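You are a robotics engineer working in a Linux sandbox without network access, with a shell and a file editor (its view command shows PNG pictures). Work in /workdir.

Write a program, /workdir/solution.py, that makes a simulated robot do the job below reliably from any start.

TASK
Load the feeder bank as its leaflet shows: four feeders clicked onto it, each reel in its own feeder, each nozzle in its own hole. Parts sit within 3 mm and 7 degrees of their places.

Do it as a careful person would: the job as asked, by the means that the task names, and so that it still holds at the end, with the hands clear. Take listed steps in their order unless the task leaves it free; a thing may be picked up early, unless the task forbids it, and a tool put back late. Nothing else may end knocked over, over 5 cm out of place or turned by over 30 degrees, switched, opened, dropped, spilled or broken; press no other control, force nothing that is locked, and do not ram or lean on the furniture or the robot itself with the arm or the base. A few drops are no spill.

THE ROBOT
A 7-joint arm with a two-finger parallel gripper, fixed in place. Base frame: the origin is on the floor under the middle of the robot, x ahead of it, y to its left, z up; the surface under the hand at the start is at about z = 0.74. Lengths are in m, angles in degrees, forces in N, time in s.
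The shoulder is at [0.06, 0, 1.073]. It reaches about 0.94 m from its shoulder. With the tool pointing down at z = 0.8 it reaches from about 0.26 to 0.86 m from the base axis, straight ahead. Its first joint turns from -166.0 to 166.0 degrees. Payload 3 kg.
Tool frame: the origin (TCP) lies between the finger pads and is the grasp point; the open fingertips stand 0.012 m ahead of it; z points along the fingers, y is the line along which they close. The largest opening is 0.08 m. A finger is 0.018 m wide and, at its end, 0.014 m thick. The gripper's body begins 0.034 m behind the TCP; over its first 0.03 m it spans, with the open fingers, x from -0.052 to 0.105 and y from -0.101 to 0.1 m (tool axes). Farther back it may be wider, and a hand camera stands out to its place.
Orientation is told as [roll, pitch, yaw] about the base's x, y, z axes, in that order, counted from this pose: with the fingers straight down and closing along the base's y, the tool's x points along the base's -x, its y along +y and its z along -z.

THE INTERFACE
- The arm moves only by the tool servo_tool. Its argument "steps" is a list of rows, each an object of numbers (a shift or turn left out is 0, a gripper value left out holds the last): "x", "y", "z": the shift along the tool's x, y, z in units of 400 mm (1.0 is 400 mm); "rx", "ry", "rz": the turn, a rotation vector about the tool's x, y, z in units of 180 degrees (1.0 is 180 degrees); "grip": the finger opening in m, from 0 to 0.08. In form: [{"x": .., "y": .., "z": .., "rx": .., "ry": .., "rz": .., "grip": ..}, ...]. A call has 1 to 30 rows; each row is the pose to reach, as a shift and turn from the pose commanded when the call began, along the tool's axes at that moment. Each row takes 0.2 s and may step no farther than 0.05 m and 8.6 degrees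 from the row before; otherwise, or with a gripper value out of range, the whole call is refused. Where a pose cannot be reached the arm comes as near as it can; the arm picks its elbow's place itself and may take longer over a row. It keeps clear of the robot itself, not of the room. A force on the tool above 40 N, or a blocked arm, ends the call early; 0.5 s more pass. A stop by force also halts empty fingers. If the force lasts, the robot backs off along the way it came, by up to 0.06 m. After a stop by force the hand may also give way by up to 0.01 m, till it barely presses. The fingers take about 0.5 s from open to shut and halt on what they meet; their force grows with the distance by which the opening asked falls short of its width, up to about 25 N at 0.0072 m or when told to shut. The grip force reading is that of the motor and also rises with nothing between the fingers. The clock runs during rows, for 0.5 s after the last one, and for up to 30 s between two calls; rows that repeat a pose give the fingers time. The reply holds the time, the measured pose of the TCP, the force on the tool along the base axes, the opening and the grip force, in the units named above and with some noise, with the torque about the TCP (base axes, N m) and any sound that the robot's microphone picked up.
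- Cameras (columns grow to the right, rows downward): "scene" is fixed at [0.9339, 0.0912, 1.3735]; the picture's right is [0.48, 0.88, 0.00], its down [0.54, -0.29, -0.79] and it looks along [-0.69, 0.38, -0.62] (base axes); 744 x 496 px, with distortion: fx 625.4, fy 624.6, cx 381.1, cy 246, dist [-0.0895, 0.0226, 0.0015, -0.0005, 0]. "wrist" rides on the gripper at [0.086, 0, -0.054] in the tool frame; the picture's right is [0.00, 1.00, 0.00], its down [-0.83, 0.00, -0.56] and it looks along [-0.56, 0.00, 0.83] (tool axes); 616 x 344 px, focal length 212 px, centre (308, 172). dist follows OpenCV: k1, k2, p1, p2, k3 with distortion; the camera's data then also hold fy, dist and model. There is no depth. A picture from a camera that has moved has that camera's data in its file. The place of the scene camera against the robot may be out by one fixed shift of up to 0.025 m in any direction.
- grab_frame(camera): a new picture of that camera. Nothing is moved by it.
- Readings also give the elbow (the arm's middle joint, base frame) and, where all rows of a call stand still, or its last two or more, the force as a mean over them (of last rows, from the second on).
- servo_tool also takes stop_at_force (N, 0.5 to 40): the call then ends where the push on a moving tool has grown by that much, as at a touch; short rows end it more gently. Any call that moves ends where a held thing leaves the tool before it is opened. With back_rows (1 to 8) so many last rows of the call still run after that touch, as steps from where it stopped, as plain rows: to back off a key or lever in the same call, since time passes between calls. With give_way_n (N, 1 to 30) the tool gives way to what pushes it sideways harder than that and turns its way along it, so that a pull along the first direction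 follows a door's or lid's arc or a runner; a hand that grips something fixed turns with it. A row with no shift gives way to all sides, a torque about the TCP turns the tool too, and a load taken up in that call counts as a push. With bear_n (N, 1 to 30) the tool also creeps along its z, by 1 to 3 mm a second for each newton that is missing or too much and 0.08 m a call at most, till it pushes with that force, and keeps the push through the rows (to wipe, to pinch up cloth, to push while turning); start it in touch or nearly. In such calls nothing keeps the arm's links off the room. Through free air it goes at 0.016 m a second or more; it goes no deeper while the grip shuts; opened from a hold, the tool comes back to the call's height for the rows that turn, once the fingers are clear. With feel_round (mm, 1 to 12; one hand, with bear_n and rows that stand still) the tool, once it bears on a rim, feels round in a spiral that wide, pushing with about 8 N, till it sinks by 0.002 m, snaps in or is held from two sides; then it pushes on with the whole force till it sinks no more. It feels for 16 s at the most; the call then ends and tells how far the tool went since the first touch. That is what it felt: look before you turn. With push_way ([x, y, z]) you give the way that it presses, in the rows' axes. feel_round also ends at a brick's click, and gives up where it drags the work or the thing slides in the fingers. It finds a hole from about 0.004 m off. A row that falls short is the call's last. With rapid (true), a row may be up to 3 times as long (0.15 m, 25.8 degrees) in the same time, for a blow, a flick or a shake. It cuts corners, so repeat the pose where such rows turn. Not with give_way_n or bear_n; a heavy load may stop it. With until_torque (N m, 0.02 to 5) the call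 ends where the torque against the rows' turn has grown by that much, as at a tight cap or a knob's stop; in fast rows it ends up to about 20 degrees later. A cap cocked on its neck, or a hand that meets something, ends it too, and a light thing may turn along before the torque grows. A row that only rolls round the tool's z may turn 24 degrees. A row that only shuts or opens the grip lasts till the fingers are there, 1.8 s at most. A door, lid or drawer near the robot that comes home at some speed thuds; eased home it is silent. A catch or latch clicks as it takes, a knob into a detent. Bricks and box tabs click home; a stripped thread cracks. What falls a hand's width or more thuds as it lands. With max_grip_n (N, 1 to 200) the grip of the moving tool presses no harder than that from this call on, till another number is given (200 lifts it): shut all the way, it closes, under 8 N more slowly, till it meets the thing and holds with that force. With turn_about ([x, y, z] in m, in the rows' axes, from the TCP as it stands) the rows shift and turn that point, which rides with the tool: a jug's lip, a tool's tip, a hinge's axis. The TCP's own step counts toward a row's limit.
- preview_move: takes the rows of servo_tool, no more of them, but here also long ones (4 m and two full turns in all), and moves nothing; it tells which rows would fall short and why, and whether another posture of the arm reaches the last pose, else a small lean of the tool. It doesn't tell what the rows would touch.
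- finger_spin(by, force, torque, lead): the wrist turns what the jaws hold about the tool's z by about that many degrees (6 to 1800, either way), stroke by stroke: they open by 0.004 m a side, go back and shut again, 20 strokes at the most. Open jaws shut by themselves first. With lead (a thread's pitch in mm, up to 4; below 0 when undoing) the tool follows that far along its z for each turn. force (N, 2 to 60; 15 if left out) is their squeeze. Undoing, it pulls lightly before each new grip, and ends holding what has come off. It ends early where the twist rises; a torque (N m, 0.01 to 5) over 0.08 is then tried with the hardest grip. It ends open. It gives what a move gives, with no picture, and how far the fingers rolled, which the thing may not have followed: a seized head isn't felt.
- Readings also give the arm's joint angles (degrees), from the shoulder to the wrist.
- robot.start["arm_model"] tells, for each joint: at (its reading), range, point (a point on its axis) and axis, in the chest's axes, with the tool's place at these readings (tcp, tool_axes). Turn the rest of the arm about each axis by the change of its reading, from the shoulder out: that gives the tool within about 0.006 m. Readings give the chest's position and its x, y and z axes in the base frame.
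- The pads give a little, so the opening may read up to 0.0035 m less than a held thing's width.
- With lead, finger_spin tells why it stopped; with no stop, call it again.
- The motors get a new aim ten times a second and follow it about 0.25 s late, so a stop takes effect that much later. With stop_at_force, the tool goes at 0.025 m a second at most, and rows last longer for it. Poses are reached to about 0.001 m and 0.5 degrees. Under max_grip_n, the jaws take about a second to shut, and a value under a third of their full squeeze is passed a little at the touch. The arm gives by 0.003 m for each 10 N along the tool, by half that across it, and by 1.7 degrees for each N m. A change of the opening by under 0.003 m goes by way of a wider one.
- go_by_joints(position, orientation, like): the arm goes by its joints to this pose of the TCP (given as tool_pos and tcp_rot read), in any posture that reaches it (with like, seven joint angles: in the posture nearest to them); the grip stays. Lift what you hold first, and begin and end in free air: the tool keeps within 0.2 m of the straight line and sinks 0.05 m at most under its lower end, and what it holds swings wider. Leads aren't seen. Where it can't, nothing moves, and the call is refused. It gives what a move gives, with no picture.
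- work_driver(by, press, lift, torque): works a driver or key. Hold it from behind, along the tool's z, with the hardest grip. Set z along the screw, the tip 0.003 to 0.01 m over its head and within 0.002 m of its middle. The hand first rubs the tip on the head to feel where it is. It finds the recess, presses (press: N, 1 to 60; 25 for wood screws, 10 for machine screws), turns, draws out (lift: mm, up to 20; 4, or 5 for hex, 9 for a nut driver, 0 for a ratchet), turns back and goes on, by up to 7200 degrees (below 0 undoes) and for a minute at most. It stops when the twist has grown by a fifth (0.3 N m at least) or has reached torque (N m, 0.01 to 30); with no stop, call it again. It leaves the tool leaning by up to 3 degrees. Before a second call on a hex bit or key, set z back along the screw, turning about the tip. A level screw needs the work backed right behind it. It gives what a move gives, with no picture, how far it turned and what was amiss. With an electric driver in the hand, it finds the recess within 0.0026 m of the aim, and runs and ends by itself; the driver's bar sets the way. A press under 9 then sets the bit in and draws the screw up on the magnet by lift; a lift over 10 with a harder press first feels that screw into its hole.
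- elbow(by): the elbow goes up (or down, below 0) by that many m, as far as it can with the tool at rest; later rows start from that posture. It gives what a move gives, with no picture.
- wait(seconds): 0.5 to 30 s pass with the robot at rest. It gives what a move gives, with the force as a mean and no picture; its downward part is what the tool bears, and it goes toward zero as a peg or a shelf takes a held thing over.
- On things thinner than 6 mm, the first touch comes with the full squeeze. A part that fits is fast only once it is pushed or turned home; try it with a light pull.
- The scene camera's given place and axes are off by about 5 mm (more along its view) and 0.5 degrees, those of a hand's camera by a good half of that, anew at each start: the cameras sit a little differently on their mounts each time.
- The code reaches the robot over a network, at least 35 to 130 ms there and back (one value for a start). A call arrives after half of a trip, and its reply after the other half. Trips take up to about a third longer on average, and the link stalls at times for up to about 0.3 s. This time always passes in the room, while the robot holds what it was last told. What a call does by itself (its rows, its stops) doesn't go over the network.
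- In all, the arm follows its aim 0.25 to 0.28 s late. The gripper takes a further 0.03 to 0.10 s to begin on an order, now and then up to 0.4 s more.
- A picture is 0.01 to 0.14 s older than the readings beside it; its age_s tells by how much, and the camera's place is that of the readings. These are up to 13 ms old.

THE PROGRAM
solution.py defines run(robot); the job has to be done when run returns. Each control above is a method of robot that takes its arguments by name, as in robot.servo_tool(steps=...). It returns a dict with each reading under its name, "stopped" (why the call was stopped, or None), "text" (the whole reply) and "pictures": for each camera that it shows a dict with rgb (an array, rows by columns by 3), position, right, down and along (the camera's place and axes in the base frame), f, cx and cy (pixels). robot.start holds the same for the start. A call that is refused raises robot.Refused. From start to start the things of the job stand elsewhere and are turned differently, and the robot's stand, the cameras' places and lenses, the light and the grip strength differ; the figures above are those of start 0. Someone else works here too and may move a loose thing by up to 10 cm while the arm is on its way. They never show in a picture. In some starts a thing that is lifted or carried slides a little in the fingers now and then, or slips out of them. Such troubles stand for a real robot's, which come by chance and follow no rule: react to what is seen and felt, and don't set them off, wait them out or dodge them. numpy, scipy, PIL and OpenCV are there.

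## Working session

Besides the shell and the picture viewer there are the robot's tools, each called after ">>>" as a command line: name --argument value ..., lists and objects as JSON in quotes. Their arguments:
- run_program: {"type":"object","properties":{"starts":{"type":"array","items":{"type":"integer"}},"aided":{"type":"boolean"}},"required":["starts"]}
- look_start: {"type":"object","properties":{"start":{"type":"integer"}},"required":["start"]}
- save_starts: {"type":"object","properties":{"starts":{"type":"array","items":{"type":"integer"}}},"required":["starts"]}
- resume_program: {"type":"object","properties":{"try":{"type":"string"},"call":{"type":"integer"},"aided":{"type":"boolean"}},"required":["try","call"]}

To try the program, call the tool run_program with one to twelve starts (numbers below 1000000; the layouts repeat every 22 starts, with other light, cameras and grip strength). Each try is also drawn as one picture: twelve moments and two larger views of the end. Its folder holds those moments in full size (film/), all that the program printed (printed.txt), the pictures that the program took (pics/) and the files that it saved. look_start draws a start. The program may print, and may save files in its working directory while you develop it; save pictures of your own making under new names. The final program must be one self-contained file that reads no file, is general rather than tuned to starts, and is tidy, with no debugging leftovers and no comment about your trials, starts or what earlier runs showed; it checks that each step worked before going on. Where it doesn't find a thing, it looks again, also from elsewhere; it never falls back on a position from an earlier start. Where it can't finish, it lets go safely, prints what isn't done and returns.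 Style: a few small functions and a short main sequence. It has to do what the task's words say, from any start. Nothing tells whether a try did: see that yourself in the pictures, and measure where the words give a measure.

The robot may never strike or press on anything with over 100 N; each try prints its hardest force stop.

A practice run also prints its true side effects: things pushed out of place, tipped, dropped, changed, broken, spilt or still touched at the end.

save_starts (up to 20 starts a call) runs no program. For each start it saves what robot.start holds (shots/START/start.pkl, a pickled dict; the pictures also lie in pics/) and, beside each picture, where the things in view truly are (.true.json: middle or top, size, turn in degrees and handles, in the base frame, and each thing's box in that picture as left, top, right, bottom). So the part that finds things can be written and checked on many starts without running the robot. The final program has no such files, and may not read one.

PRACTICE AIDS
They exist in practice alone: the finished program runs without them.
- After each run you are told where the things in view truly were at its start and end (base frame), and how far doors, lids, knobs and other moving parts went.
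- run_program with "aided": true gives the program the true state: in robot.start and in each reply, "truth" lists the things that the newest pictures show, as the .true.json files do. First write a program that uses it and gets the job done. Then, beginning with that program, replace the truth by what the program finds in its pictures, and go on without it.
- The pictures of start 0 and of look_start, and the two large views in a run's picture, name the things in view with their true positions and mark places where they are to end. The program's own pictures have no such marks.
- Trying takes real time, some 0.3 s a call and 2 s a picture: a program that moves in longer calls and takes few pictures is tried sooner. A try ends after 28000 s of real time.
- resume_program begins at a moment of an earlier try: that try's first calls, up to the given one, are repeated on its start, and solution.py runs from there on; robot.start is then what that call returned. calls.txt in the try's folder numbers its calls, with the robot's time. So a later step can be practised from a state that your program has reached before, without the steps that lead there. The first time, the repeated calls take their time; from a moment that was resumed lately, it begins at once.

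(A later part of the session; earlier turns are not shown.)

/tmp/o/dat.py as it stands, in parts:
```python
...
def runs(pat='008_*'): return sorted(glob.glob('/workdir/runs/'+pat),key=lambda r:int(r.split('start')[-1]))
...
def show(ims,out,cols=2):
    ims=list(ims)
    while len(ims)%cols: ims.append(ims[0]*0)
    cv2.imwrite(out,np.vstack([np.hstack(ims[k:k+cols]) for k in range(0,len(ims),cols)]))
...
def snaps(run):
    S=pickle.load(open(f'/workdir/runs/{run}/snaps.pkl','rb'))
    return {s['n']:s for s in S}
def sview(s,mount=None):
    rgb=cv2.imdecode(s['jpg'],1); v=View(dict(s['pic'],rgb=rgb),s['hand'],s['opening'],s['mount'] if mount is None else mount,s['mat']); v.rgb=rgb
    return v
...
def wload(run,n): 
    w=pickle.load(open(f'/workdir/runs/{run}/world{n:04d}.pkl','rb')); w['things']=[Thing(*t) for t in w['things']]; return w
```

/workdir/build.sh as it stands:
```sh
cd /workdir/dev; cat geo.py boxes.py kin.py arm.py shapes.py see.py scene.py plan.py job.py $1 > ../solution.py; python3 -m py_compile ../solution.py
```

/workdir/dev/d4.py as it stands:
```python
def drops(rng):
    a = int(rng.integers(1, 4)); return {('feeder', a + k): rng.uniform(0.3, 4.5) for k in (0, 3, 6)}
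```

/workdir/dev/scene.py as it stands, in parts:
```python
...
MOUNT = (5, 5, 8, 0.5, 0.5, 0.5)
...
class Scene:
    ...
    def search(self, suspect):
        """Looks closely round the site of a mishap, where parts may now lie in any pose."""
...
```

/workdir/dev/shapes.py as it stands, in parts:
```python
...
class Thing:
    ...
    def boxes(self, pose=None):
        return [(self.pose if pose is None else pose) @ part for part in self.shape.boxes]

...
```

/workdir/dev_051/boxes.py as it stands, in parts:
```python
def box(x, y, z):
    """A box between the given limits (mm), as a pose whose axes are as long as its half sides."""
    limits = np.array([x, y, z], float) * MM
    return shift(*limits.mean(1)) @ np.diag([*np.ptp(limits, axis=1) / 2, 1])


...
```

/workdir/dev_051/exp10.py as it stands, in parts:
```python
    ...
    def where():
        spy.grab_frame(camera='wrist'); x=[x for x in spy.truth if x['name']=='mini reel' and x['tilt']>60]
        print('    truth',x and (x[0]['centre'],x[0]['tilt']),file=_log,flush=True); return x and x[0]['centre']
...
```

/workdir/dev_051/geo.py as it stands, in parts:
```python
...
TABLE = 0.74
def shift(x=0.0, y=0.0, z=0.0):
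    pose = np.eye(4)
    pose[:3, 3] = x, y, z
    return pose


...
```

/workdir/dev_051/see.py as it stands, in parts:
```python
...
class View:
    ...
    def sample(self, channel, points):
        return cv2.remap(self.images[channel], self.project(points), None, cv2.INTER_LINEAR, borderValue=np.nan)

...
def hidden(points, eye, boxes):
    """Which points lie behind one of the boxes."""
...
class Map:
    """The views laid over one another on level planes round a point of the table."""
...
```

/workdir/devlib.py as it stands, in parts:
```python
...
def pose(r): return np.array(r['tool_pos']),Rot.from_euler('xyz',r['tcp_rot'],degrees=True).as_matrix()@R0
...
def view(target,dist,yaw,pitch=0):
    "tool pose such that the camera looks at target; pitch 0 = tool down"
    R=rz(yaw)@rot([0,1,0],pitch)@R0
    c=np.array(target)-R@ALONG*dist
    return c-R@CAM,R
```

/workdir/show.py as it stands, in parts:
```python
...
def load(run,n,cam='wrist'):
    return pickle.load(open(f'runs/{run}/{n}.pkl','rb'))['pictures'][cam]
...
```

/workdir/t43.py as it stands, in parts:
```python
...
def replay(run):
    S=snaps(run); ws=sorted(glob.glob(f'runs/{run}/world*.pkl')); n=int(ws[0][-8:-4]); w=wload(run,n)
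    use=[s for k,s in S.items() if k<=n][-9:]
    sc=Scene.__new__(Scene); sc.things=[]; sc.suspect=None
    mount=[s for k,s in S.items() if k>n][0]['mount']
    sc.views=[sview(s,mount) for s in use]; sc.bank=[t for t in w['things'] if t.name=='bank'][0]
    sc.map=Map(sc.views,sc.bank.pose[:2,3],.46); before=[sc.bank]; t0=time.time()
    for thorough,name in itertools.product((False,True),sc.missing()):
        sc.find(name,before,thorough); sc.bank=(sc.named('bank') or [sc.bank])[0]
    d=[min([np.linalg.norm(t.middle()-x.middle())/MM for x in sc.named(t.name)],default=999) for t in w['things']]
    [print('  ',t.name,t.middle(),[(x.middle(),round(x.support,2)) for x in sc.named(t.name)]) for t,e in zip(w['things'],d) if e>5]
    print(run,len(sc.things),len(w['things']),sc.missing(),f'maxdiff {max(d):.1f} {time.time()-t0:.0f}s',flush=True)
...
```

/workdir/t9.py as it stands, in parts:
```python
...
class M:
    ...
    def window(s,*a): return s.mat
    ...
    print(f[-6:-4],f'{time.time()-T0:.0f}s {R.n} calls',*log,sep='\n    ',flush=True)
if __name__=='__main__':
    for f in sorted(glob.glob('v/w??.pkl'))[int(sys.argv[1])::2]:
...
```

```bash
cd /workdir; cat > t73.py <<'E'
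import pickle,glob,numpy as np,os
seen=set()
for r in sorted(glob.glob('runs/0*_start*')):
    if not os.path.exists(r+'/snaps.pkl'): continue
    try: S=pickle.load(open(r+'/snaps.pkl','rb'))
    except Exception: continue
    if not S or not any(s.get('truth') for s in S): continue
    seen.add(r.split('start')[1]); last={}
    for s in S:
        for t in s['truth']:
            if t['name'] in('tape feeder','mini reel','placer nozzle'): continue
            c=np.array(t['centre'])
            if t['name'] in last and np.linalg.norm(c-last[t['name']])>.008 and sum(u['name']==t['name'] for u in s['truth'])==1: print(r,s['n'],t['name'],np.round((c-last[t['name']])*1000))
            last[t['name']]=c
print(len(seen))
E
python3 t73.py | tail -40; head -12 runs/054_start110/log.txt | cut -c1-200
```

```text
runs/019_start50 525 feeder bank leaflet [-13.  48.   0.]
runs/019_start50 543 feeder bank leaflet [-2. 11.  0.]
runs/019_start51 84 thumb nut [-51.  51.   0.]
runs/031_start61 81 feeder bank [36. 45.  0.]
runs/031_start62 163 thumb nut [-51.  51.   0.]
runs/031_start62 218 thumb nut [-51.  51.   0.]
runs/039_start80 8 thumb nut [-51.  51.   0.]
runs/048_start80 13 thumb nut [-51.  51.   0.]
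runs/048_start81 572 thumb nut [-51.  51.   0.]
runs/048_start84 179 drive heat sink [8. 1. 0.]
runs/048_start84 191 finger guard [8. 1. 0.]
runs/048_start84 191 new module [8. 1. 0.]
runs/054_start114 10 thumb nut [-51.  51.   0.]
runs/054_start114 190 thumb nut [-51.  51.   0.]
runs/054_start114 252 thumb nut [-51.  51.   0.]
42
   6    6.2 FRAME ['stopped', 'text', 'taken', 'truth', 'pictures'] []
   6    6.2    fit bank  0.54/104 [-2.8 -1.4 4.5] [0.1 0.0 -0.8] TRUE[40.3 0.6 -4.5] yaw0.0 tilt0
  37   48.6 TROUBLE calibrate the views of the bank do not agree ['calibrate']
  37   48.6 LET GO None
  46   59.8    fit bank  0.84/172 [-1.2 -1.1 5.8] [-0.0 -0.0 -0.4] TRUE[0.7 -1.1 -5.8] yaw0.0 tilt0
  76  100.9 mount [86.2 -3.3 -51.6] [-26.79 -26.57 86.90] bank [365.2 507.0 762.1] yaw-0.0 up[0.00 0.00 1.00] 0.87
  76  100.9 SURVEY 9 views; missing [] cpu24 leal:0.70 banb:0.87 fees:0.50 rees:0.57 feef:0.41 feef:0.40 feef:0.39 feef:0.37 whir:0.62 blur:0.60 yelr:0.70 redr:0.62 gren:0.56 oran:0.84
  76  100.9 ASIDE orange nozzle cost 2.7 w8 g[0 0 34] lean 2/0 to [475 347 740] cpu25
  81  122.3    fit orange nozzle  0.53/29 [0.1 -0.2 0.0] [-0.0 -0.0 -0.0] TRUE[0.2 0.6 -0.8] yaw79.0 tilt0
 106  148.2    . servo [474.5 346.9 774.7] F [-0.7 0.3 0.0] w 0.0083 [] touch15 
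 114  154.6    fit orange nozzle  0.55/29 [-0.7 -0.3 0.0] [-0.0 -0.0 -0.1] TRUE[0.2 0.1 -0.0] yaw-11.0 tilt0
 114  154.6 MOUNT feeder cost 0.9 w18 g[0 -5 41] lean 0/0 to [347 520 762] cpu26
```

```bash
cd /workdir; cat runs/031_start61/printed.txt; awk '$1>=56 && $1<=130' runs/031_start61/log.txt | cut -c1-200 | head -30; grep -B6 -A3 "TROUBLE" runs/036_start64/log.txt | cut -c1-200 | head -30;  cat runs/036_start64/printed.txt
```

```text
Looking again: the bank is not where it should be.
The bank is loaded.
  56  112.4    fit green nozzle hand 0.41/11 [-0.2 -0.2 -0.6] [-0.7 0.0 -0.0] TRUE[-0.5 -1.2 -0.3] yaw-89.0 tilt1
  67  124.7    . servo [500.7 401.2 775.1] F [0.2 0.0 0.7] w 0.0079 [] touch15 
  75  131.4    fit green nozzle  0.57/29 [-0.6 -0.9 0.0] [-0.0 -0.0 -0.1] TRUE[0.5 0.3 -0.0] yaw-89.0 tilt0
  75  131.4 MOUNT feeder cost 0.9 w18 g[0 -5 41] lean 0/0 to [345 547 762] cpu68
  81  143.7    fit feeder  0.55/265 [0.1 0.3 0.0] [0.0 -0.0 -0.0] TRUE[-0.2 -0.2 0.1] yaw-2.0 tilt0
  96  158.7    fit feeder hand 0.67/107 [0.4 -0.5 0.1] [-0.0 0.0 0.1] TRUE[-0.9 -0.3 0.6] yaw-9.0 tilt1
  97  159.9    fit bank  0.03/132 [-0.4 -0.1 0.0] [-0.0 -0.0 -0.1] TRUE[29.0 49.9 -0.0] yaw-11.0 tilt0
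  97  159.9 TROUBLE mount the bank is not where it should be ['mount', 'confirm']
  97  159.9 LET GO feeder
 103  166.1    fit feeder hand 0.51/106 [0.3 -0.1 -0.0] [0.4 0.1 0.1] TRUE[-0.5 -0.4 -0.3] yaw-1.0 tilt0
 114  177.3    . servo [112.0 596.7 799.9] F [-0.6 0.1 -1.3] w 0.0178 [] touch8 
 115  178.9    . servo [112.1 596.8 794.0] F [-0.5 0.3 -1.0] w 0.0178 [] touch5 
Looking again: the feeder is not where it should be.
The bank is loaded.grep: runs/036_start64/log.txt: No such file or directory
```

```bash
cd /workdir; sh build.sh "trace.py d4.py"
```

```text
(no output)
```

>>> run_program --starts '[112,114,117,118,119,120]' --aided true

```text
start 112: the program ran to its end; ended at 1262 s after 977 calls; force stops 0; side effects: none; picture: runs/055_start112/film.png
truly, at the start (base frame, m): feeder bank middle [0.38, 0.504, 0.751], turned 178.0 degrees; mini reel middle [0.572, 0.466, 0.793], turned -2.0 degrees; mini reel middle [0.504, 0.469, 0.793], turned -2.0 degrees; mini reel middle [0.606, 0.465, 0.793], turned -2.0 degrees; mini reel middle [0.538, 0.468, 0.793], turned -2.0 degrees; placer nozzle middle [0.271, 0.481, 0.756], turned 18.0 degrees; placer nozzle middle [0.68, 0.559, 0.756], turned -74.0 degrees; tape feeder middle [0.124, 0.544, 0.772], turned -5.0 degrees; tape feeder middle [0.208, 0.341, 0.749], turned -64.0 degrees; tape feeder middle [0.192, 0.538, 0.772], turned -5.0 degrees; tape feeder middle [0.225, 0.535, 0.772], turned -5.0 degrees; feeder stand middle [0.175, 0.539, 0.746], turned -5.0 degrees; feeder bank leaflet middle [0.365, 0.749, 0.873], turned 0.0 degrees; reel stand middle [0.554, 0.436, 0.751], turned -2.0 degrees
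truly, at the end (base frame, m): feeder bank middle [0.379, 0.504, 0.751], turned 179.0 degrees; mini reel middle [0.432, 0.466, 0.824], turned -2.0 degrees; mini reel middle [0.397, 0.467, 0.824], turned -2.0 degrees; mini reel middle [0.361, 0.468, 0.824], turned -2.0 degrees; mini reel middle [0.325, 0.469, 0.824], turned -2.0 degrees; placer nozzle middle [0.406, 0.582, 0.768], turned 62.0 degrees; placer nozzle middle [0.358, 0.584, 0.768], turned 178.0 degrees; tape feeder middle [0.361, 0.492, 0.781], turned 179.0 degrees; tape feeder middle [0.397, 0.491, 0.781], turned 179.0 degrees; tape feeder middle [0.433, 0.49, 0.781], turned 178.0 degrees; tape feeder middle [0.325, 0.493, 0.781], turned 178.0 degrees; reel stand middle [0.553, 0.436, 0.751], turned -2.0 degrees
Looking again: the feeder is not between the fingers.
Looking again: the feeder is not between the fingers.
Looking again: the feeder is not between the fingers.
The bank is loaded.

start 114: the program ran to its end; ended at 2063 s after 998 calls; force stops 0; side effects: none; picture: runs/055_start114/film.png
truly, at the start (base frame, m): feeder bank middle [0.403, 0.452, 0.751], turned 127.0 degrees; mini reel middle [0.61, 0.377, 0.793], turned -45.0 degrees; mini reel middle [0.562, 0.425, 0.793], turned -45.0 degrees; mini reel middle [0.634, 0.353, 0.793], turned -45.0 degrees; mini reel middle [0.586, 0.401, 0.793], turned -45.0 degrees; placer nozzle middle [0.559, 0.227, 0.756], turned -5.0 degrees; placer nozzle middle [0.692, 0.367, 0.756], turned 140.0 degrees; tape feeder middle [0.278, 0.675, 0.772], turned -43.0 degrees; tape feeder middle [0.303, 0.652, 0.772], turned -43.0 degrees; tape feeder middle [0.327, 0.628, 0.772], turned -43.0 degrees; tape feeder middle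 [0.352, 0.605, 0.772], turned -43.0 degrees; thumb nut middle [0.841, 0.086, 0.83], turned -45.0 degrees
truly, at the end (base frame, m): feeder bank middle [0.403, 0.452, 0.751], turned 127.0 degrees; mini reel middle [0.61, 0.377, 0.793], turned -45.0 degrees; mini reel middle [0.562, 0.425, 0.793], turned -45.0 degrees; mini reel middle [0.634, 0.353, 0.793], turned -45.0 degrees; mini reel middle [0.586, 0.401, 0.793], turned -45.0 degrees; placer nozzle middle [0.559, 0.227, 0.756], turned -5.0 degrees; placer nozzle middle [0.692, 0.367, 0.756], turned 140.0 degrees; tape feeder middle [0.426, 0.401, 0.781], turned 127.0 degrees; tape feeder middle [0.382, 0.458, 0.781], turned 127.0 degrees; tape feeder middle [0.759, -0.046, 0.749], turned 91.0 degrees; tape feeder middle [0.404, 0.43, 0.782], turned 127.0 degrees; reel stand middle [0.576, 0.367, 0.751], turned -45.0 degrees; feeder bank leaflet middle [0.621, 0.623, 0.873], turned -43.0 degrees
Looking again: the feeder is not between the fingers.
Looking again: the feeder is not between the fingers.
Looking again: the feeder is not between the fingers.
Looking again: the way in is blocked.
Looking again: the feeder is not between the fingers.
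Looking again: the feeder is not between the fingers.
Looking again: no feeder can be taken to its place.
Looking again: no feeder can be taken to its place.
Looking again: no feeder can be taken to its place.
Looking again: no feeder can be taken to its place.
Not in place: feeder, white reel, blue reel, yellow reel, red reel, green nozzle, orange nozzle.

start 117: the program ran to its end; ended at 810 s after 490 calls; force stops 4, the hardest at 40 N; side effects: none; picture: runs/055_start117/film.png
truly, at the start (base frame, m): feeder bank middle [0.384, 0.494, 0.751], turned -38.0 degrees; mini reel middle [0.5, 0.292, 0.793], turned -51.0 degrees; mini reel middle [0.458, 0.345, 0.793], turned -51.0 degrees; mini reel middle [0.521, 0.265, 0.793], turned -51.0 degrees; mini reel middle [0.479, 0.318, 0.793], turned -51.0 degrees; placer nozzle middle [0.227, 0.463, 0.756], turned -125.0 degrees; placer nozzle middle [0.636, 0.358, 0.756], turned 59.0 degrees; tape feeder middle [0.24, 0.676, 0.772], turned -49.0 degrees; tape feeder middle [0.084, 0.57, 0.749], turned 165.0 degrees; tape feeder middle [0.285, 0.625, 0.772], turned -49.0 degrees; tape feeder middle [0.307, 0.599, 0.772], turned -49.0 degrees; feeder stand middle [0.274, 0.637, 0.746], turned -49.0 degrees
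truly, at the end (base frame, m): feeder bank middle [0.384, 0.494, 0.751], turned -38.0 degrees; mini reel middle [0.5, 0.292, 0.793], turned -51.0 degrees; mini reel middle [0.458, 0.345, 0.793], turned -51.0 degrees; mini reel middle [0.521, 0.265, 0.793], turned -51.0 degrees; mini reel middle [0.479, 0.318, 0.793], turned -51.0 degrees; placer nozzle middle [0.636, 0.358, 0.756], turned 59.0 degrees; tape feeder middle [0.667, 0.059, 0.749], turned 135.0 degrees; thumb nut middle [0.77, 0.086, 0.83], turned -40.0 degrees; finger guard middle [0.796, 0.061, 0.818], turned -45.0 degrees; thumb nut middle [0.821, 0.035, 0.83], turned -45.0 degrees; drive fan middle [0.796, 0.061, 0.805], turned -45.0 degrees; drive heat sink middle [0.796, 0.061, 0.786], turned -45.0 degrees; motor drive middle [0.796, 0.06, 0.787], turned -45.0 degrees; reel stand middle [0.465, 0.285, 0.751], turned -51.0 degrees
Looking again: the feeder is not between the fingers.
Looking again: the way in is blocked.
Looking again: the way in is blocked.
Looking again: the arm was stopped on its way.
Looking again: the arm was stopped on its way.
Looking again: the arm was stopped on its way.
Looking again: the way in is blocked.
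Looking again: the arm was stopped on its way.
Not in place: feeder, feeder, feeder, feeder, white reel, blue reel, yellow reel, red reel, green nozzle, orange nozzle.

start 118: the program ran to its end; ended at 1298 s after 694 calls; force stops 0; side effects: wj feeder2 on the floor; picture: runs/055_start118/film.png
truly, at the start (base frame, m): feeder bank middle [0.599, 0.017, 0.751], turned -36.0 degrees; mini reel middle [0.803, -0.094, 0.793], turned -16.0 degrees; mini reel middle [0.738, -0.075, 0.793], turned -16.0 degrees; mini reel middle [0.836, -0.103, 0.793], turned -16.0 degrees; mini reel middle [0.77, -0.085, 0.793], turned -16.0 degrees; placer nozzle middle [0.823, -0.238, 0.756], turned -63.0 degrees; placer nozzle middle [0.574, -0.146, 0.756], turned -38.0 degrees; tape feeder middle [0.464, 0.208, 0.772], turned -45.0 degrees; tape feeder middle [0.488, 0.184, 0.772], turned -45.0 degrees; tape feeder middle [0.399, 0.212, 0.749], turned -40.0 degrees; tape feeder middle [0.536, 0.136, 0.772], turned -45.0 degrees; feeder stand middle [0.5, 0.172, 0.746], turned -45.0 degrees; feeder bank leaflet middle [0.788, 0.201, 0.873], turned -45.0 degrees
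truly, at the end (base frame, m): feeder bank middle [0.599, 0.017, 0.751], turned -36.0 degrees; mini reel middle [0.803, -0.094, 0.793], turned -16.0 degrees; mini reel middle [0.738, -0.075, 0.793], turned -16.0 degrees; mini reel middle [0.836, -0.103, 0.793], turned -16.0 degrees; mini reel middle [0.77, -0.085, 0.793], turned -16.0 degrees; placer nozzle middle [0.823, -0.238, 0.756], turned -63.0 degrees; placer nozzle middle [0.574, -0.146, 0.756], turned -38.0 degrees; tape feeder middle [0.621, 0.017, 0.781], turned -36.0 degrees; tape feeder middle [0.562, 0.059, 0.781], turned -36.0 degrees; tape feeder middle [0.169, 0.235, 0.009], turned -102.0 degrees; tape feeder middle [0.591, 0.038, 0.782], turned -36.0 degrees; reel stand middle [0.779, -0.119, 0.751], turned -16.0 degrees
Looking again: the feeder is not between the fingers.
Looking again: the feeder is not between the fingers.
Looking again: the feeder is not between the fingers.
Looking again: the feeder is not between the fingers.
Looking again: no feeder can be taken to its place.
Looking again: no feeder can be taken to its place.
Looking again: no feeder can be taken to its place.
Looking again: no feeder can be taken to its place.
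Not in place: feeder, white reel, blue reel, yellow reel, red reel, green nozzle, orange nozzle.

start 119: the program ran to its end; ended at 1151 s after 597 calls; force stops 0; side effects: none; picture: runs/055_start119/film.png
truly, at the start (base frame, m): feeder bank middle [0.619, 0.028, 0.751], turned -43.0 degrees; mini reel middle [0.742, -0.144, 0.793], turned -17.0 degrees; mini reel middle [0.677, -0.125, 0.793], turned -17.0 degrees; mini reel middle [0.774, -0.154, 0.793], turned -17.0 degrees; mini reel middle [0.709, -0.134, 0.793], turned -17.0 degrees; placer nozzle middle [0.879, -0.117, 0.756], turned -152.0 degrees; placer nozzle middle [0.495, -0.034, 0.756], turned 57.0 degrees; tape feeder middle [0.444, 0.242, 0.753], turned -144.0 degrees; tape feeder middle [0.456, 0.161, 0.772], turned -54.0 degrees; tape feeder middle [0.476, 0.134, 0.772], turned -54.0 degrees; tape feeder middle [0.496, 0.106, 0.772], turned -54.0 degrees; feeder stand middle [0.466, 0.147, 0.746], turned -54.0 degrees; feeder bank leaflet middle [0.749, 0.223, 0.873], turned -42.0 degrees
truly, at the end (base frame, m): feeder bank middle [0.618, 0.027, 0.751], turned -43.0 degrees; mini reel middle [0.742, -0.144, 0.793], turned -17.0 degrees; mini reel middle [0.677, -0.125, 0.793], turned -17.0 degrees; mini reel middle [0.774, -0.154, 0.793], turned -17.0 degrees; mini reel middle [0.709, -0.134, 0.793], turned -17.0 degrees; placer nozzle middle [0.879, -0.117, 0.756], turned -152.0 degrees; placer nozzle middle [0.495, -0.034, 0.756], turned 57.0 degrees; tape feeder middle [0.488, -0.104, 0.816], turned 120.0 degrees; tape feeder middle [0.613, 0.049, 0.782], turned -43.0 degrees; tape feeder middle [0.64, 0.025, 0.782], turned -43.0 degrees; tape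 feeder middle [0.587, 0.074, 0.781], turned -43.0 degrees; reel stand middle [0.716, -0.169, 0.751], turned -17.0 degrees; feeder stand middle [0.465, 0.147, 0.746], turned -54.0 degrees
Looking again: the feeder is not between the fingers.
Looking again: the feeder does not go in.
Looking again: no feeder can be taken to its place.
Looking again: no feeder can be taken to its place.
Looking again: no feeder can be taken to its place.
Looking again: no feeder can be taken to its place.
Not in place: feeder, white reel, blue reel, yellow reel, red reel, green nozzle, orange nozzle.

start 120: the program ran to its end; ended at 1383 s after 946 calls; force stops 0; side effects: none; picture: runs/055_start120/film.png
truly, at the start (base frame, m): feeder bank middle [0.352, 0.507, 0.751], turned -4.0 degrees; mini reel middle [0.56, 0.485, 0.793], turned -2.0 degrees; mini reel middle [0.492, 0.487, 0.793], turned -2.0 degrees; mini reel middle [0.593, 0.484, 0.793], turned -2.0 degrees; mini reel middle [0.526, 0.486, 0.793], turned -2.0 degrees; placer nozzle middle [0.485, 0.351, 0.756], turned 136.0 degrees; placer nozzle middle [0.464, 0.537, 0.756], turned 22.0 degrees; tape feeder middle [0.124, 0.535, 0.772], turned -1.0 degrees; tape feeder middle [0.158, 0.534, 0.772], turned -1.0 degrees; tape feeder middle [0.192, 0.533, 0.772], turned -1.0 degrees; tape feeder middle [0.226, 0.532, 0.772], turned -1.0 degrees
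truly, at the end (base frame, m): feeder bank middle [0.351, 0.507, 0.751], turned -4.0 degrees; mini reel middle [0.301, 0.544, 0.824], turned -4.0 degrees; mini reel middle [0.336, 0.541, 0.824], turned -4.0 degrees; mini reel middle [0.372, 0.538, 0.824], turned -4.0 degrees; mini reel middle [0.408, 0.536, 0.824], turned -4.0 degrees; placer nozzle middle [0.322, 0.429, 0.768], turned 131.0 degrees; placer nozzle middle [0.369, 0.426, 0.768], turned -73.0 degrees; tape feeder middle [0.406, 0.515, 0.781], turned -4.0 degrees; tape feeder middle [0.299, 0.524, 0.781], turned -4.0 degrees; tape feeder middle [0.334, 0.521, 0.781], turned -4.0 degrees; tape feeder middle [0.37, 0.518, 0.781], turned -5.0 degrees; reel stand middle [0.542, 0.454, 0.751], turned -2.0 degrees
Looking again: the feeder is not between the fingers.
Looking again: the feeder is not between the fingers.
Looking again: no feeder can be taken to its place.
Looking again: the feeder is not between the fingers.
Looking again: the feeder is not between the fingers.
Looking again: the feeder is not between the fingers.
The bank is loaded.
```

```bash
cd /workdir; for s in 114 117 118 119 120; do echo == $s; grep 'INJECT\|TROUBLE\|odd\|PROP\|ASIDE\|PUSH\|MOUNT f' runs/055_start$s/log.txt | cut -c1-150 | awk '!(/TROUBLE fill/ && n++>0)' | head -32; done
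```

```text
== 114
  38   48.9 MOUNT feeder cost 0.9 w18 g[0 -5 41] lean 0/0 to [404 430 762] cpu17
  76   99.7 MOUNT feeder cost 1.3 w18 g[0 -5 41] lean 0/0 to [382 458 762] cpu17
  96  124.3 INJECTED DROP feeder [370 530 902] ['heard: thud']
 101  124.3 TROUBLE mount the feeder is not between the fingers ['mount', 'bring', 'travel', 'jump', 'note']
 135  191.3    odd tape feeder [0.325, 0.546, 0.768] 127.0 90 [0.753, 0.782]
 135  191.3 ASIDE feeder cost 5.1 w45 g[6 -15 22] lean 1/85 to [705 11 816] cpu55
 166  243.9 TROUBLE set_aside the feeder is not between the fingers ['set_aside', 'put_down', 'lower', 'enter', 'creep', 'jump', 'note']
 241  408.8    odd tape feeder [0.759, -0.046, 0.749] 30.0 90 [0.74, 0.758]
 241  408.8 MOUNT feeder cost 1.5 w18 g[0 -5 45] lean 0/0 to [382 458 762] cpu218
 281  482.7 MOUNT feeder cost 0.7 w18 g[0 -5 45] lean 0/0 to [426 401 762] cpu219
 300  505.7 INJECTED DROP feeder [361 574 904] ['heard: thud']
 305  505.7 TROUBLE mount the feeder is not between the fingers ['mount', 'bring', 'travel', 'jump', 'note']
 377  684.5    odd tape feeder [0.368, 0.618, 0.762] 97.0 90 [0.753, 0.771]
 377  684.5    odd tape feeder [0.759, -0.046, 0.749] 30.0 90 [0.74, 0.758]
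 377  684.5 ASIDE feeder cost 4.4 w45 g[-6 -36 22] lean 5/85 to [713 -19 816] cpu386
 450  782.6 TROUBLE set_aside the way in is blocked ['set_aside', 'put_down', 'lower', 'enter']
 553  993.2    odd tape feeder [0.367, 0.618, 0.762] 109.0 90 [0.753, 0.771]
 553  993.2    odd tape feeder [0.759, -0.046, 0.749] 91.0 90 [0.74, 0.758]
 553  993.2 ASIDE feeder cost 4.2 w45 g[-6 -15 22] lean 5/85 to [713 -19 816] cpu571
 568 1040.2 TROUBLE set_aside the feeder is not between the fingers ['set_aside', 'put_down', 'bring', 'travel', 'creep', 'jump', 'note']
 641 1217.1    odd tape feeder [0.346, 0.619, 0.762] 122.0 90 [0.753, 0.771]
 641 1217.1    odd tape feeder [0.759, -0.046, 0.749] 91.0 90 [0.74, 0.758]
 641 1217.1 ASIDE feeder cost 3.7 w45 g[-8 -36 22] lean 18/72 to [713 -19 816] cpu825
 659 1269.4 INJECTED DROP feeder [362 587 887] ['heard: thud']
 664 1269.4 TROUBLE set_aside the feeder is not between the fingers ['set_aside', 'put_down', 'bring', 'travel', 'creep', 'jump', 'note']
 738 1455.7    odd tape feeder [0.345, 0.619, 0.762] 123.0 90 [0.753, 0.771]
 738 1455.7    odd tape feeder [0.759, -0.046, 0.749] 91.0 90 [0.74, 0.758]
 738 1455.7 ASIDE feeder cost 4.2 w45 g[-8 -36 22] lean 30/60 to [203 543 816] cpu1010
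 782 1536.4 MOUNT feeder cost 1.6 w18 g[0 -25 41] lean 90/0 to [426 401 762] cpu1010
 828 1586.8 TROUBLE fill no feeder can be taken to its place ['fill']
 884 1712.8    odd tape feeder [0.759, -0.046, 0.749] 91.0 90 [0.74, 0.758]
 939 1868.6    odd tape feeder [0.759, -0.046, 0.749] 91.0 90 [0.74, 0.758]
== 117
  38   51.1    odd tape feeder [0.084, 0.57, 0.749] 165.0 90 [0.74, 0.758]
  38   51.1 ASIDE feeder cost 4.4 w45 g[-11 -36 22] lean 5/85 to [634 22 816] cpu23
  87  124.0 MOUNT feeder cost 1.2 w18 g[0 -5 41] lean 75/15 to [378 515 762] cpu24
 113  154.3 INJECTED DROP feeder [554 183 962] ['heard: thud']
 118  154.3 TROUBLE mount the feeder is not between the fingers ['mount', 'bring', 'travel', 'jump', 'note']
 160  224.7    odd tape feeder [0.667, 0.059, 0.749] 135.0 90 [0.74, 0.758]
 160  224.7 ASIDE feeder cost 4.2 w45 g[-13 -36 22] lean 30/60 to [554 55 816] cpu61
 179  265.5 TROUBLE pick the way in is blocked ['pick', 'enter']
 218  319.2    odd tape feeder [0.667, 0.059, 0.749] 135.0 90 [0.74, 0.758]
 218  319.2 ASIDE feeder cost 4.0 w45 g[-8 -36 22] lean 30/60 to [554 56 816] cpu89
 237  358.4 TROUBLE pick the way in is blocked ['pick', 'enter']
 277  413.2    odd tape feeder [0.667, 0.059, 0.749] 135.0 90 [0.74, 0.758]
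 277  413.2 ASIDE feeder cost 3.4 w45 g[-8 -36 22] lean 18/72 to [565 53 816] cpu117
 285  445.8 TROUBLE pick the arm was stopped on its way ['pick', 'enter', 'jump']
 326  504.0    odd tape feeder [0.667, 0.059, 0.749] 135.0 90 [0.74, 0.758]
 326  504.0 ASIDE feeder cost 3.2 w45 g[-8 -36 22] lean 18/72 to [565 53 816] cpu144
 332  532.3 TROUBLE pick the arm was stopped on its way ['pick', 'enter', 'jump']
 371  587.5    odd tape feeder [0.667, 0.059, 0.749] 135.0 90 [0.74, 0.758]
 371  587.5 ASIDE feeder cost 3.6 w45 g[-6 -36 22] lean 5/85 to [535 143 816] cpu173
 378  619.8 TROUBLE pick the arm was stopped on its way ['pick', 'enter', 'jump']
 418  676.1    odd tape feeder [0.667, 0.059, 0.749] 135.0 90 [0.74, 0.758]
 418  676.1 ASIDE feeder cost 4.4 w45 g[-12 -36 22] lean 18/72 to [565 52 816] cpu200
 440  719.0 TROUBLE pick the way in is blocked ['pick', 'enter']
 481  776.6    odd tape feeder [0.667, 0.059, 0.749] 135.0 90 [0.74, 0.758]
 481  776.6 ASIDE feeder cost 4.3 w45 g[-12 -36 22] lean 18/72 to [565 53 816] cpu227
 487  804.1 TROUBLE pick the arm was stopped on its way ['pick', 'enter', 'jump']
== 118
  36   44.1    odd tape feeder [0.399, 0.212, 0.749] -40.0 90 [0.74, 0.758]
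  36   44.1 MOUNT feeder cost 0.0 w18 g[0 -5 41] lean 0/0 to [592 38 762] cpu23
  68   93.0 MOUNT feeder cost 1.3 w18 g[0 -5 41] lean 0/0 to [621 17 762] cpu25
  98  122.4 INJECTED DROP feeder [460 206 862] []
 103  122.4 TROUBLE mount the feeder is not between the fingers ['mount', 'bring', 'travel', 'creep', 'jump', 'note']
 163  234.4    odd tape feeder [0.399, 0.212, 0.749] -40.0 90 [0.74, 0.758]
 163  234.4 MOUNT feeder cost 1.5 w18 g[0 -5 45] lean 0/0 to [621 17 762] cpu126
 199  299.9 MOUNT feeder cost 0.7 w18 g[0 -5 45] lean 0/0 to [563 59 762] cpu128
 233  332.7 ASIDE feeder cost 5.4 w45 g[-12 -67 22] lean 16/15 to [600 -192 749] cpu130
 248  348.8 INJECTED DROP feeder [480 61 875] []
 253  348.8 TROUBLE set_aside the feeder is not between the fingers ['set_aside', 'put_down', 'bring', 'travel', 'jump', 'note']
 292  416.6    odd tape feeder [0.4, 0.208, 0.751] 135.0 98 [0.738, 0.764]
 292  416.6 ASIDE feeder cost 5.8 w45 g[11 -36 22] lean 10/85 to [488 -94 816] cpu164
 312  461.6 TROUBLE set_aside the feeder is not between the fingers ['set_aside', 'put_down', 'bring', 'travel', 'jump', 'note']
 355  528.0    odd tape feeder [0.502, -0.106, 0.761] -126.0 91 [0.74, 0.783]
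 355  528.0 ASIDE feeder cost 6.6 w45 g[8 -15 22] lean 21/60 to [349 45 816] cpu201
 394  588.3 MOUNT feeder cost 2.6 w18 g[0 -45 41] lean 90/0 to [650 -4 762] cpu201
 418  613.8 INJECTED DROP feeder [420 78 908] ['heard: thud']
 423  613.8 TROUBLE mount the feeder is not between the fingers ['mount', 'bring', 'travel', 'jump', 'note']
 499  785.7    odd tape feeder [0.169, 0.235, 0.009] -102.0 90 [0.0, 0.018]
 499  785.7 TROUBLE fill no feeder can be taken to its place ['fill']
 538  883.6    odd tape feeder [0.169, 0.235, 0.009] -102.0 90 [0.0, 0.018]
 613 1068.4    odd tape feeder [0.169, 0.235, 0.009] -102.0 90 [0.0, 0.018]
 690 1259.5    odd tape feeder [0.169, 0.235, 0.009] -102.0 90 [0.0, 0.018]
== 119
  34   45.8    odd tape feeder [0.444, 0.242, 0.753] -144.0 90 [0.74, 0.765]
  34   45.8 MOUNT feeder cost 0.9 w18 g[0 -5 41] lean 0/0 to [614 49 762] cpu23
  69   99.0 MOUNT feeder cost 1.4 w18 g[0 -5 41] lean 0/0 to [641 25 762] cpu24
  81  112.7 INJECTED DROP feeder [472 131 862] []
  86  112.7 TROUBLE mount the feeder is not between the fingers ['mount', 'bring', 'travel', 'creep', 'jump', 'note']
 125  171.6    odd tape feeder [0.444, 0.242, 0.753] -144.0 90 [0.74, 0.765]
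 125  171.6 ASIDE feeder cost 10.7 w45 g[-15 62 22] lean 7/5 to [529 -143 749] cpu49
 168  238.1 ASIDE feeder cost 9.0 w45 g[-8 10 22] lean 18/72 to [508 -91 816] cpu50
 210  282.7 MOUNT feeder cost 1.8 w18 g[0 -5 45] lean 75/15 to [640 25 762] cpu51
 228  302.3 INJECTED DROP feeder [468 -116 891] []
 268  395.2 TROUBLE mount the feeder does not go in ['mount', 'insert']
 362  585.2    odd tape feeder [0.488, -0.104, 0.816] 120.0 90 [0.74, 0.892]
 362  585.2 MOUNT feeder cost 1.6 w18 g[0 -5 45] lean 1/0 to [640 25 762] cpu228
 397  653.0 MOUNT feeder cost 0.8 w18 g[0 -5 45] lean 0/0 to [587 74 762] cpu228
 430  685.1 TROUBLE fill no feeder can be taken to its place ['fill']
 483  804.6    odd tape feeder [0.488, -0.104, 0.816] 120.0 90 [0.74, 0.892]
 538  953.0    odd tape feeder [0.488, -0.104, 0.816] 120.0 90 [0.74, 0.892]
 593 1112.2    odd tape feeder [0.488, -0.104, 0.816] 120.0 90 [0.74, 0.892]
== 120
  38   50.1 MOUNT feeder cost 0.9 w18 g[0 -5 41] lean 0/0 to [335 521 762] cpu17
  53   77.1 INJECTED DROP feeder [335 516 900] []
  58   77.1 TROUBLE mount the feeder is not between the fingers ['mount', 'bring', 'travel', 'jump', 'note']
  96  157.7 MOUNT feeder cost 0.3 w18 g[0 -5 45] lean 2/0 to [336 521 762] cpu60
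 129  210.2 MOUNT feeder cost 1.1 w18 g[0 -5 45] lean 0/0 to [372 519 762] cpu61
 162  242.9 MOUNT feeder cost 1.5 w18 g[0 -5 45] lean 0/0 to [300 524 762] cpu61
 177  258.7 INJECTED DROP feeder [299 518 857] []
 182  258.7 TROUBLE mount the feeder is not between the fingers ['mount', 'bring', 'travel', 'creep', 'jump', 'note']
 220  330.8    odd tape feeder [0.269, 0.536, 0.769] 176.0 107 [0.752, 0.786]
 220  330.8 MOUNT feeder cost 1.0 w18 g[0 -5 41] lean 0/0 to [300 524 762] cpu130
 256  408.9 TROUBLE fill no feeder can be taken to its place ['fill']
 275  435.2    odd tape feeder [0.259, 0.534, 0.767] 176.0 102 [0.753, 0.782]
 275  435.2 PUSH feeder cost 0.9 w0 g[12 -96 24] lean 20/20 to [281 573 772] cpu167
 332  546.7    odd tape feeder [0.253, 0.569, 0.763] 176.0 93 [0.753, 0.774]
 332  546.7 ASIDE feeder cost 9.7 w45 g[15 62 22] lean 7/5 to [342 339 749] cpu233
 371  618.5 ASIDE feeder cost 3.3 w45 g[8 -36 22] lean 18/72 to [380 347 816] cpu234
 391  643.6 INJECTED DROP feeder [349 331 862] []
 396  643.6 TROUBLE set_aside the feeder is not between the fingers ['set_aside', 'put_down', 'bring', 'travel', 'jump', 'note']
 437  713.0    odd tape feeder [0.303, 0.338, 0.749] 10.0 90 [0.74, 0.758]
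 437  713.0 ASIDE feeder cost 8.3 w45 g[16 10 22] lean 18/72 to [411 317 816] cpu268
 458  761.1 TROUBLE set_aside the feeder is not between the fingers ['set_aside', 'put_down', 'bring', 'travel', 'jump', 'note']
 501  826.1    odd tape feeder [0.317, 0.265, 0.749] -51.0 90 [0.74, 0.758]
 501  826.1 ASIDE feeder cost 4.4 w45 g[13 -36 22] lean 31/60 to [380 346 816] cpu298
 516  860.8 TROUBLE set_aside the feeder is not between the fingers ['set_aside', 'put_down', 'bring', 'travel', 'creep', 'jump', 'note']
 554  920.1    odd tape feeder [0.315, 0.261, 0.749] -59.0 90 [0.74, 0.758]
 554  920.1 ASIDE feeder cost 3.5 w45 g[8 -36 22] lean 31/60 to [342 324 816] cpu329
 593  979.3 MOUNT feeder cost 4.8 w18 g[0 -45 45] lean 60/30 to [407 516 762] cpu329
 946 1382.7    odd mini reel [0.408, 0.536, 0.824] -4.0 5 [0.77, 0.878]
```

View /workdir/runs/055_start117/film.png

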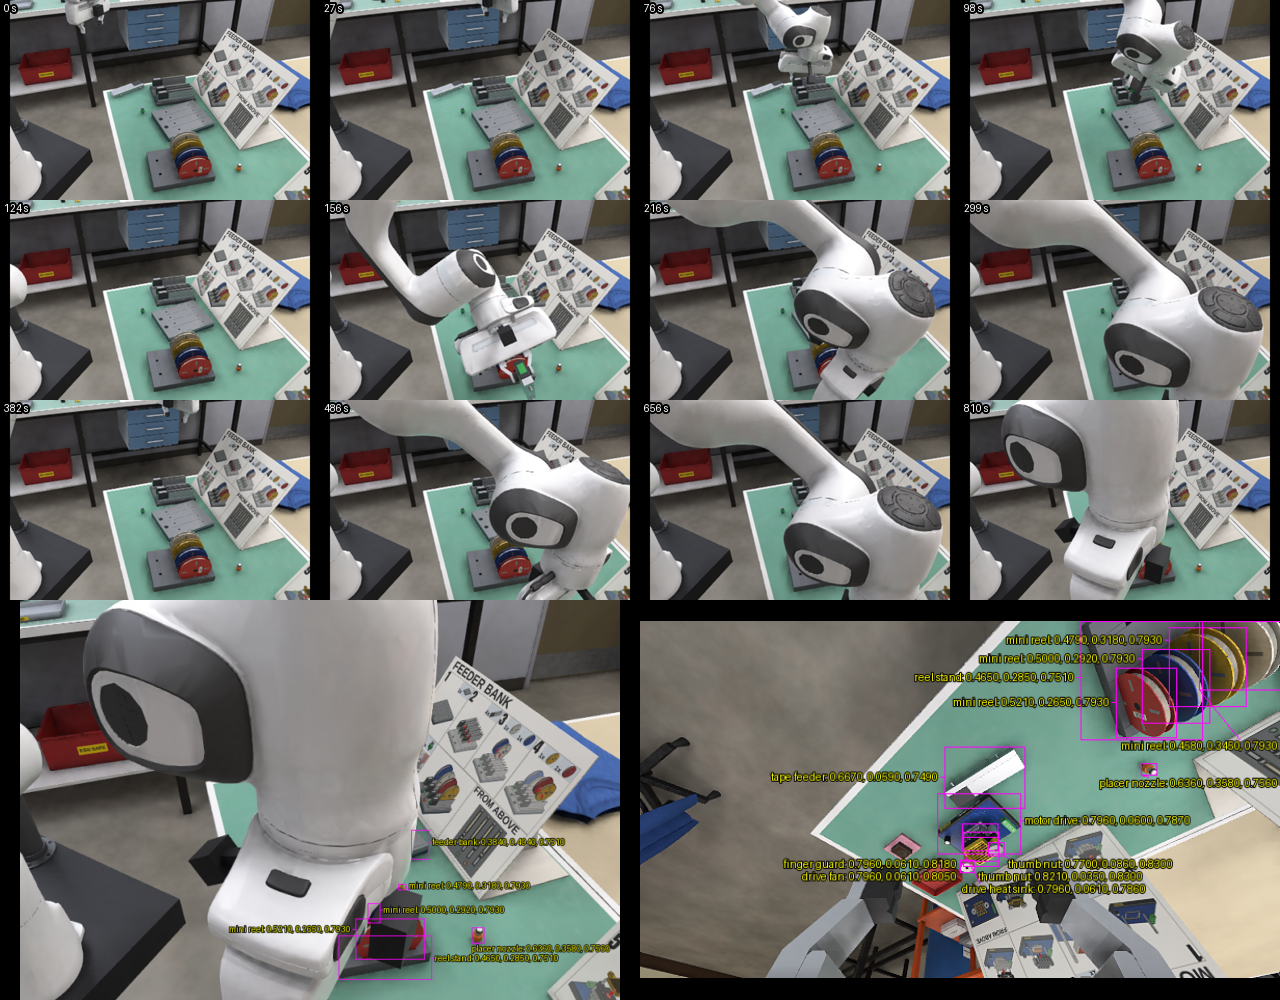

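```bash
cd /workdir; awk '$1>=170 && $1<=180 || $1>=283 && $1<=287' runs/055_start117/log.txt | cut -c1-170 | head -12; echo; awk '$1>=155 && $1<=167 || $1>=400 && $1<=412' runs/055_start114/log.txt | cut -c1-150 | grep -v "fit held" | head; echo; awk '$1>=220 && $1<=245' runs/055_start119/log.txt | cut -c1-170| head -20
cat > t74.py <<'E'
import glob,re,collections
C=collections.defaultdict(collections.Counter)
for f in sorted(glob.glob('runs/0[3-9]*/log.txt')):
    cur=None
    for l in open(f):
        m=re.search(r'(ASIDE|MOUNT|PUSH|PROP) (.*) cost.* w(\d+) g\[(-?\d+) (-?\d+) (-?\d+)\] lean (\d+)/(\d+)',l)
        if m:
            if cur: C[cur]['ok']+=1
            cur=(m[3],abs(int(m[4])),m[5],'up' if int(m[8])>45 else 'flat') if m[2]=='feeder' and m[3]=='45' else (m[2].split()[-1],) if m[1]!='PUSH' else None
        elif 'INJECT' in l: cur=None
        elif 'TROUBLE' in l and cur:
            C[cur]['lost' if 'between' in l else 'other']+=1; cur=None
for k in sorted(C,key=str): print(k,dict(C[k]))
E
python3 t74.py
```

```text
 170  257.9    . go_by [704.4 16.6 794.2] F [0.8 -5.7 13.5] w 0.0586 []  
 171  258.7    . go_by [703.5 16.7 794.6] F [4.8 -2.9 11.5] w 0.0586 []  
 172  259.5    . go_by [704.1 16.5 795.2] F [-3.2 -2.4 9.3] w 0.0586 []  
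 173  260.4    . go_by [703.8 16.5 794.6] F [3.1 -2.8 12.4] w 0.0586 []  
 174  261.2    . go_by [704.5 17.2 794.5] F [-5.0 -6.9 14.0] w 0.0586 []  
 175  262.0    . go_by [704.4 16.9 795.4] F [-4.0 -2.5 10.5] w 0.0586 []  
 176  262.8    . go_by [704.5 17.0 794.4] F [-3.9 -6.0 14.1] w 0.0586 []  
 177  263.7    . go_by [703.2 16.8 794.4] F [4.7 -2.0 11.6] w 0.0586 []  
 178  264.6    . go_by [703.3 16.9 795.3] F [-2.8 -0.8 10.2] w 0.0586 []  
 179  265.5    . go_by [703.1 16.8 794.6] F [4.6 -2.0 12.6] w 0.0586 []  
 179  265.5 TROUBLE pick the way in is blocked ['pick', 'enter']
 179  265.5 LET GO None

 166  243.9 TROUBLE set_aside the feeder is not between the fingers ['set_aside', 'put_down', 'lower', 'enter', 'creep', 'jump', 'note']
 166  243.9 LET GO None
 167  244.7    . servo [687.4 -5.1 857.9] F [0.9 0.2 0.6] w 0.0 [] stopped in row 1: the held thing left the tool; the commanded pose is now the me 
 412  750.2    . go_by [690.0 -12.2 872.2] F [-1.4 0.4 6.4] w 0.046 []  

 228  302.3 INJECTED DROP feeder [468 -116 891] []
 239  315.6    fit held feeder hand 0.25/140 [-0.1 0.1 0.1] [0.1 0.0 -0.1] TRUE[-35.9 -0.3 -49.8] yaw-43.0 tilt0
 239  315.6    fit held feeder hand 0.37/118 [0.2 -1.8 1.9] [-4.5 -0.0 -0.2] TRUE[-36.2 4.1 -51.4] yaw-43.0 tilt0
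 239  315.6    fit held feeder hand 0.32/168 [0.0 2.6 -1.2] [2.3 0.0 0.0] TRUE[-36.1 -6.1 -38.6] yaw-43.0 tilt0
 239  315.6    fit held feeder hand 0.40/120 [-0.1 0.9 -1.4] [-0.3 0.0 0.1] TRUE[0.0 59.4 -0.8] yaw-43.0 tilt0
 239  315.6    fit held feeder hand 0.22/147 [-0.3 1.2 -0.8] [1.0 -0.0 0.0] TRUE[-35.8 -13.9 -41.6] yaw-43.0 tilt0
 239  315.6    fit held feeder hand 0.36/156 [-0.4 -2.1 1.9] [1.4 -0.0 -0.1] TRUE[-35.7 10.9 -49.3] yaw-43.0 tilt0
 239  315.6    fit held feeder hand 0.39/175 [0.2 2.3 -0.8] [1.0 0.0 0.0] TRUE[-36.2 4.3 -36.7] yaw-43.0 tilt0
 240  316.6    fit bank  0.80/70 [0.3 -0.2 -0.1] [0.0 -0.0 -0.1] TRUE[-0.0 -0.2 0.4] yaw-43.0 tilt0
('45', 11, '-36', 'up') {'ok': 3, 'lost': 1}
('45', 11, '62', 'flat') {'ok': 1}
('45', 12, '-36', 'up') {'ok': 2, 'lost': 1, 'other': 2}
('45', 12, '-67', 'flat') {'ok': 1}
('45', 12, '35', 'flat') {'ok': 1}
('45', 12, '62', 'flat') {'lost': 1}
('45', 13, '-36', 'up') {'ok': 2, 'other': 1, 'lost': 1}
('45', 13, '-67', 'up') {'ok': 4}
('45', 15, '-15', 'up') {'ok': 1}
('45', 15, '-36', 'up') {'ok': 2}
('45', 15, '62', 'flat') {'ok': 6}
('45', 16, '-36', 'up') {'ok': 1}
('45', 16, '10', 'up') {'lost': 1}
('45', 6, '-15', 'up') {'ok': 1, 'lost': 2}
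('45', 6, '-36', 'up') {'other': 4, 'ok': 5}
('45', 6, '62', 'flat') {'lost': 1, 'ok': 1}
('45', 7, '-67', 'flat') {'ok': 2}
('45', 7, '62', 'flat') {'ok': 4}
('45', 8, '-15', 'up') {'ok': 1}
('45', 8, '-36', 'up') {'ok': 28, 'other': 6, 'lost': 1}
('45', 8, '10', 'up') {'ok': 4}
('feeder',) {'ok': 258, 'lost': 12, 'other': 23}
('nozzle',) {'ok': 67, 'other': 4}
('reel',) {'ok': 219, 'lost': 3, 'other': 5}
```

```bash
cd /workdir; cat > t75.py <<'E'
from dat import *
from multiprocessing import Pool
def clutter(views, centre, known):
    """Columns over whatever else stands on the mat, each up to where a view shows the mat through it."""
    cells = np.stack(np.meshgrid(*[np.arange(-0.7, 0.7, 0.02)] * 2, [TABLE]), -1).reshape(-1, 3) + [*centre, 0]
    columns = cells[:, None] + np.outer(np.arange(15) * 0.02, [0, 0, 1])
    mat = np.array([view.sample("mat", columns) for view in views])
    free = (mat > 0.3).any(0)
    grown = [part @ np.diag([*1 + 0.012 / np.linalg.norm(part[:3, :3], axis=0), 1]) for part in known]
    strange = sum((seen[:, 0] < 0.3) & ~hidden(cells, view.pose[:3, 3], grown) for seen, view in zip(mat, views)) > 1
    hull = cv2.convexHull(cells[(mat[..., 0] > 0.5).sum(0) > 2, :2].astype("f4"))
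    out= [shift(*cell) @ box((-12, 12), (-12, 12), (0, 20 * np.argmax([*levels, True])))
            for cell, levels in zip(cells[strange], free[strange])
            if not levels[0] and np.hypot(*cell[:2]) < 1.05 and cv2.pointPolygonTest(hull, cell[:2], True) > 0.005]
    return out,hull
def one(r):
    run=r.split('/')[-1]; n=int(sorted(glob.glob(r+'/world*.pkl'))[0][-8:-4]); w=wload(run,n); S=snaps(run); M=[s for k,s in S.items() if k>n][0]['mount']
    V=[sview(s,M) for k,s in S.items() if k<=n][-9:]; bank=[t for t in w['things'] if t.name=='bank'][0]
    t0=time.time(); C,hull=clutter(V,bank.pose[:2,3],[b for t in w['things'] for b in t.boxes()]); dt=time.time()-t0
    for v in V:
        nan=np.isnan(v.images['mat'])
        for k in range(3): v.images[k]=np.where(nan,np.nan,v.rgb[...,2-k]).astype('f4')
    A=Map(V,bank.pose[:2,3],.7); im=np.stack([A.window(k,0,0,0) for k in range(3)],-1); im=np.ascontiguousarray((255*(im/255)**.8).astype('u1'))
    px=lambda p:tuple(((np.array(p[:2])-A.corner[:2])/A.CELL).astype(int)[::-1].tolist())
    cv2.polylines(im,[np.array([px(p[0]) for p in hull])],1,(255,255,0))
    for b in C: h=b[2,2]*2/.3; cv2.circle(im,px(b[:3,3]),2,(0,int(255*(1-h)),255),-1)
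    cv2.putText(im,f"{run} L{int(run.split('start')[1])%22} {len(C)} {dt:.2f}s",(5,15),0,.5,(255,255,255))
    return im
if __name__=='__main__':
    R=[r for p in sys.argv[1:] for r in runs(p)]
    with Pool(4) as p: ims=p.map(one,R)
    show(ims[:12],'v/a.png',4)
    if ims[12:]: show(ims[12:],'v/b.png',4)
E
nproc; time python3 t75.py '051_*' '052_*'
```

```text
2
real	0m12.225s
user	0m21.185s
sys	0m1.739s
```

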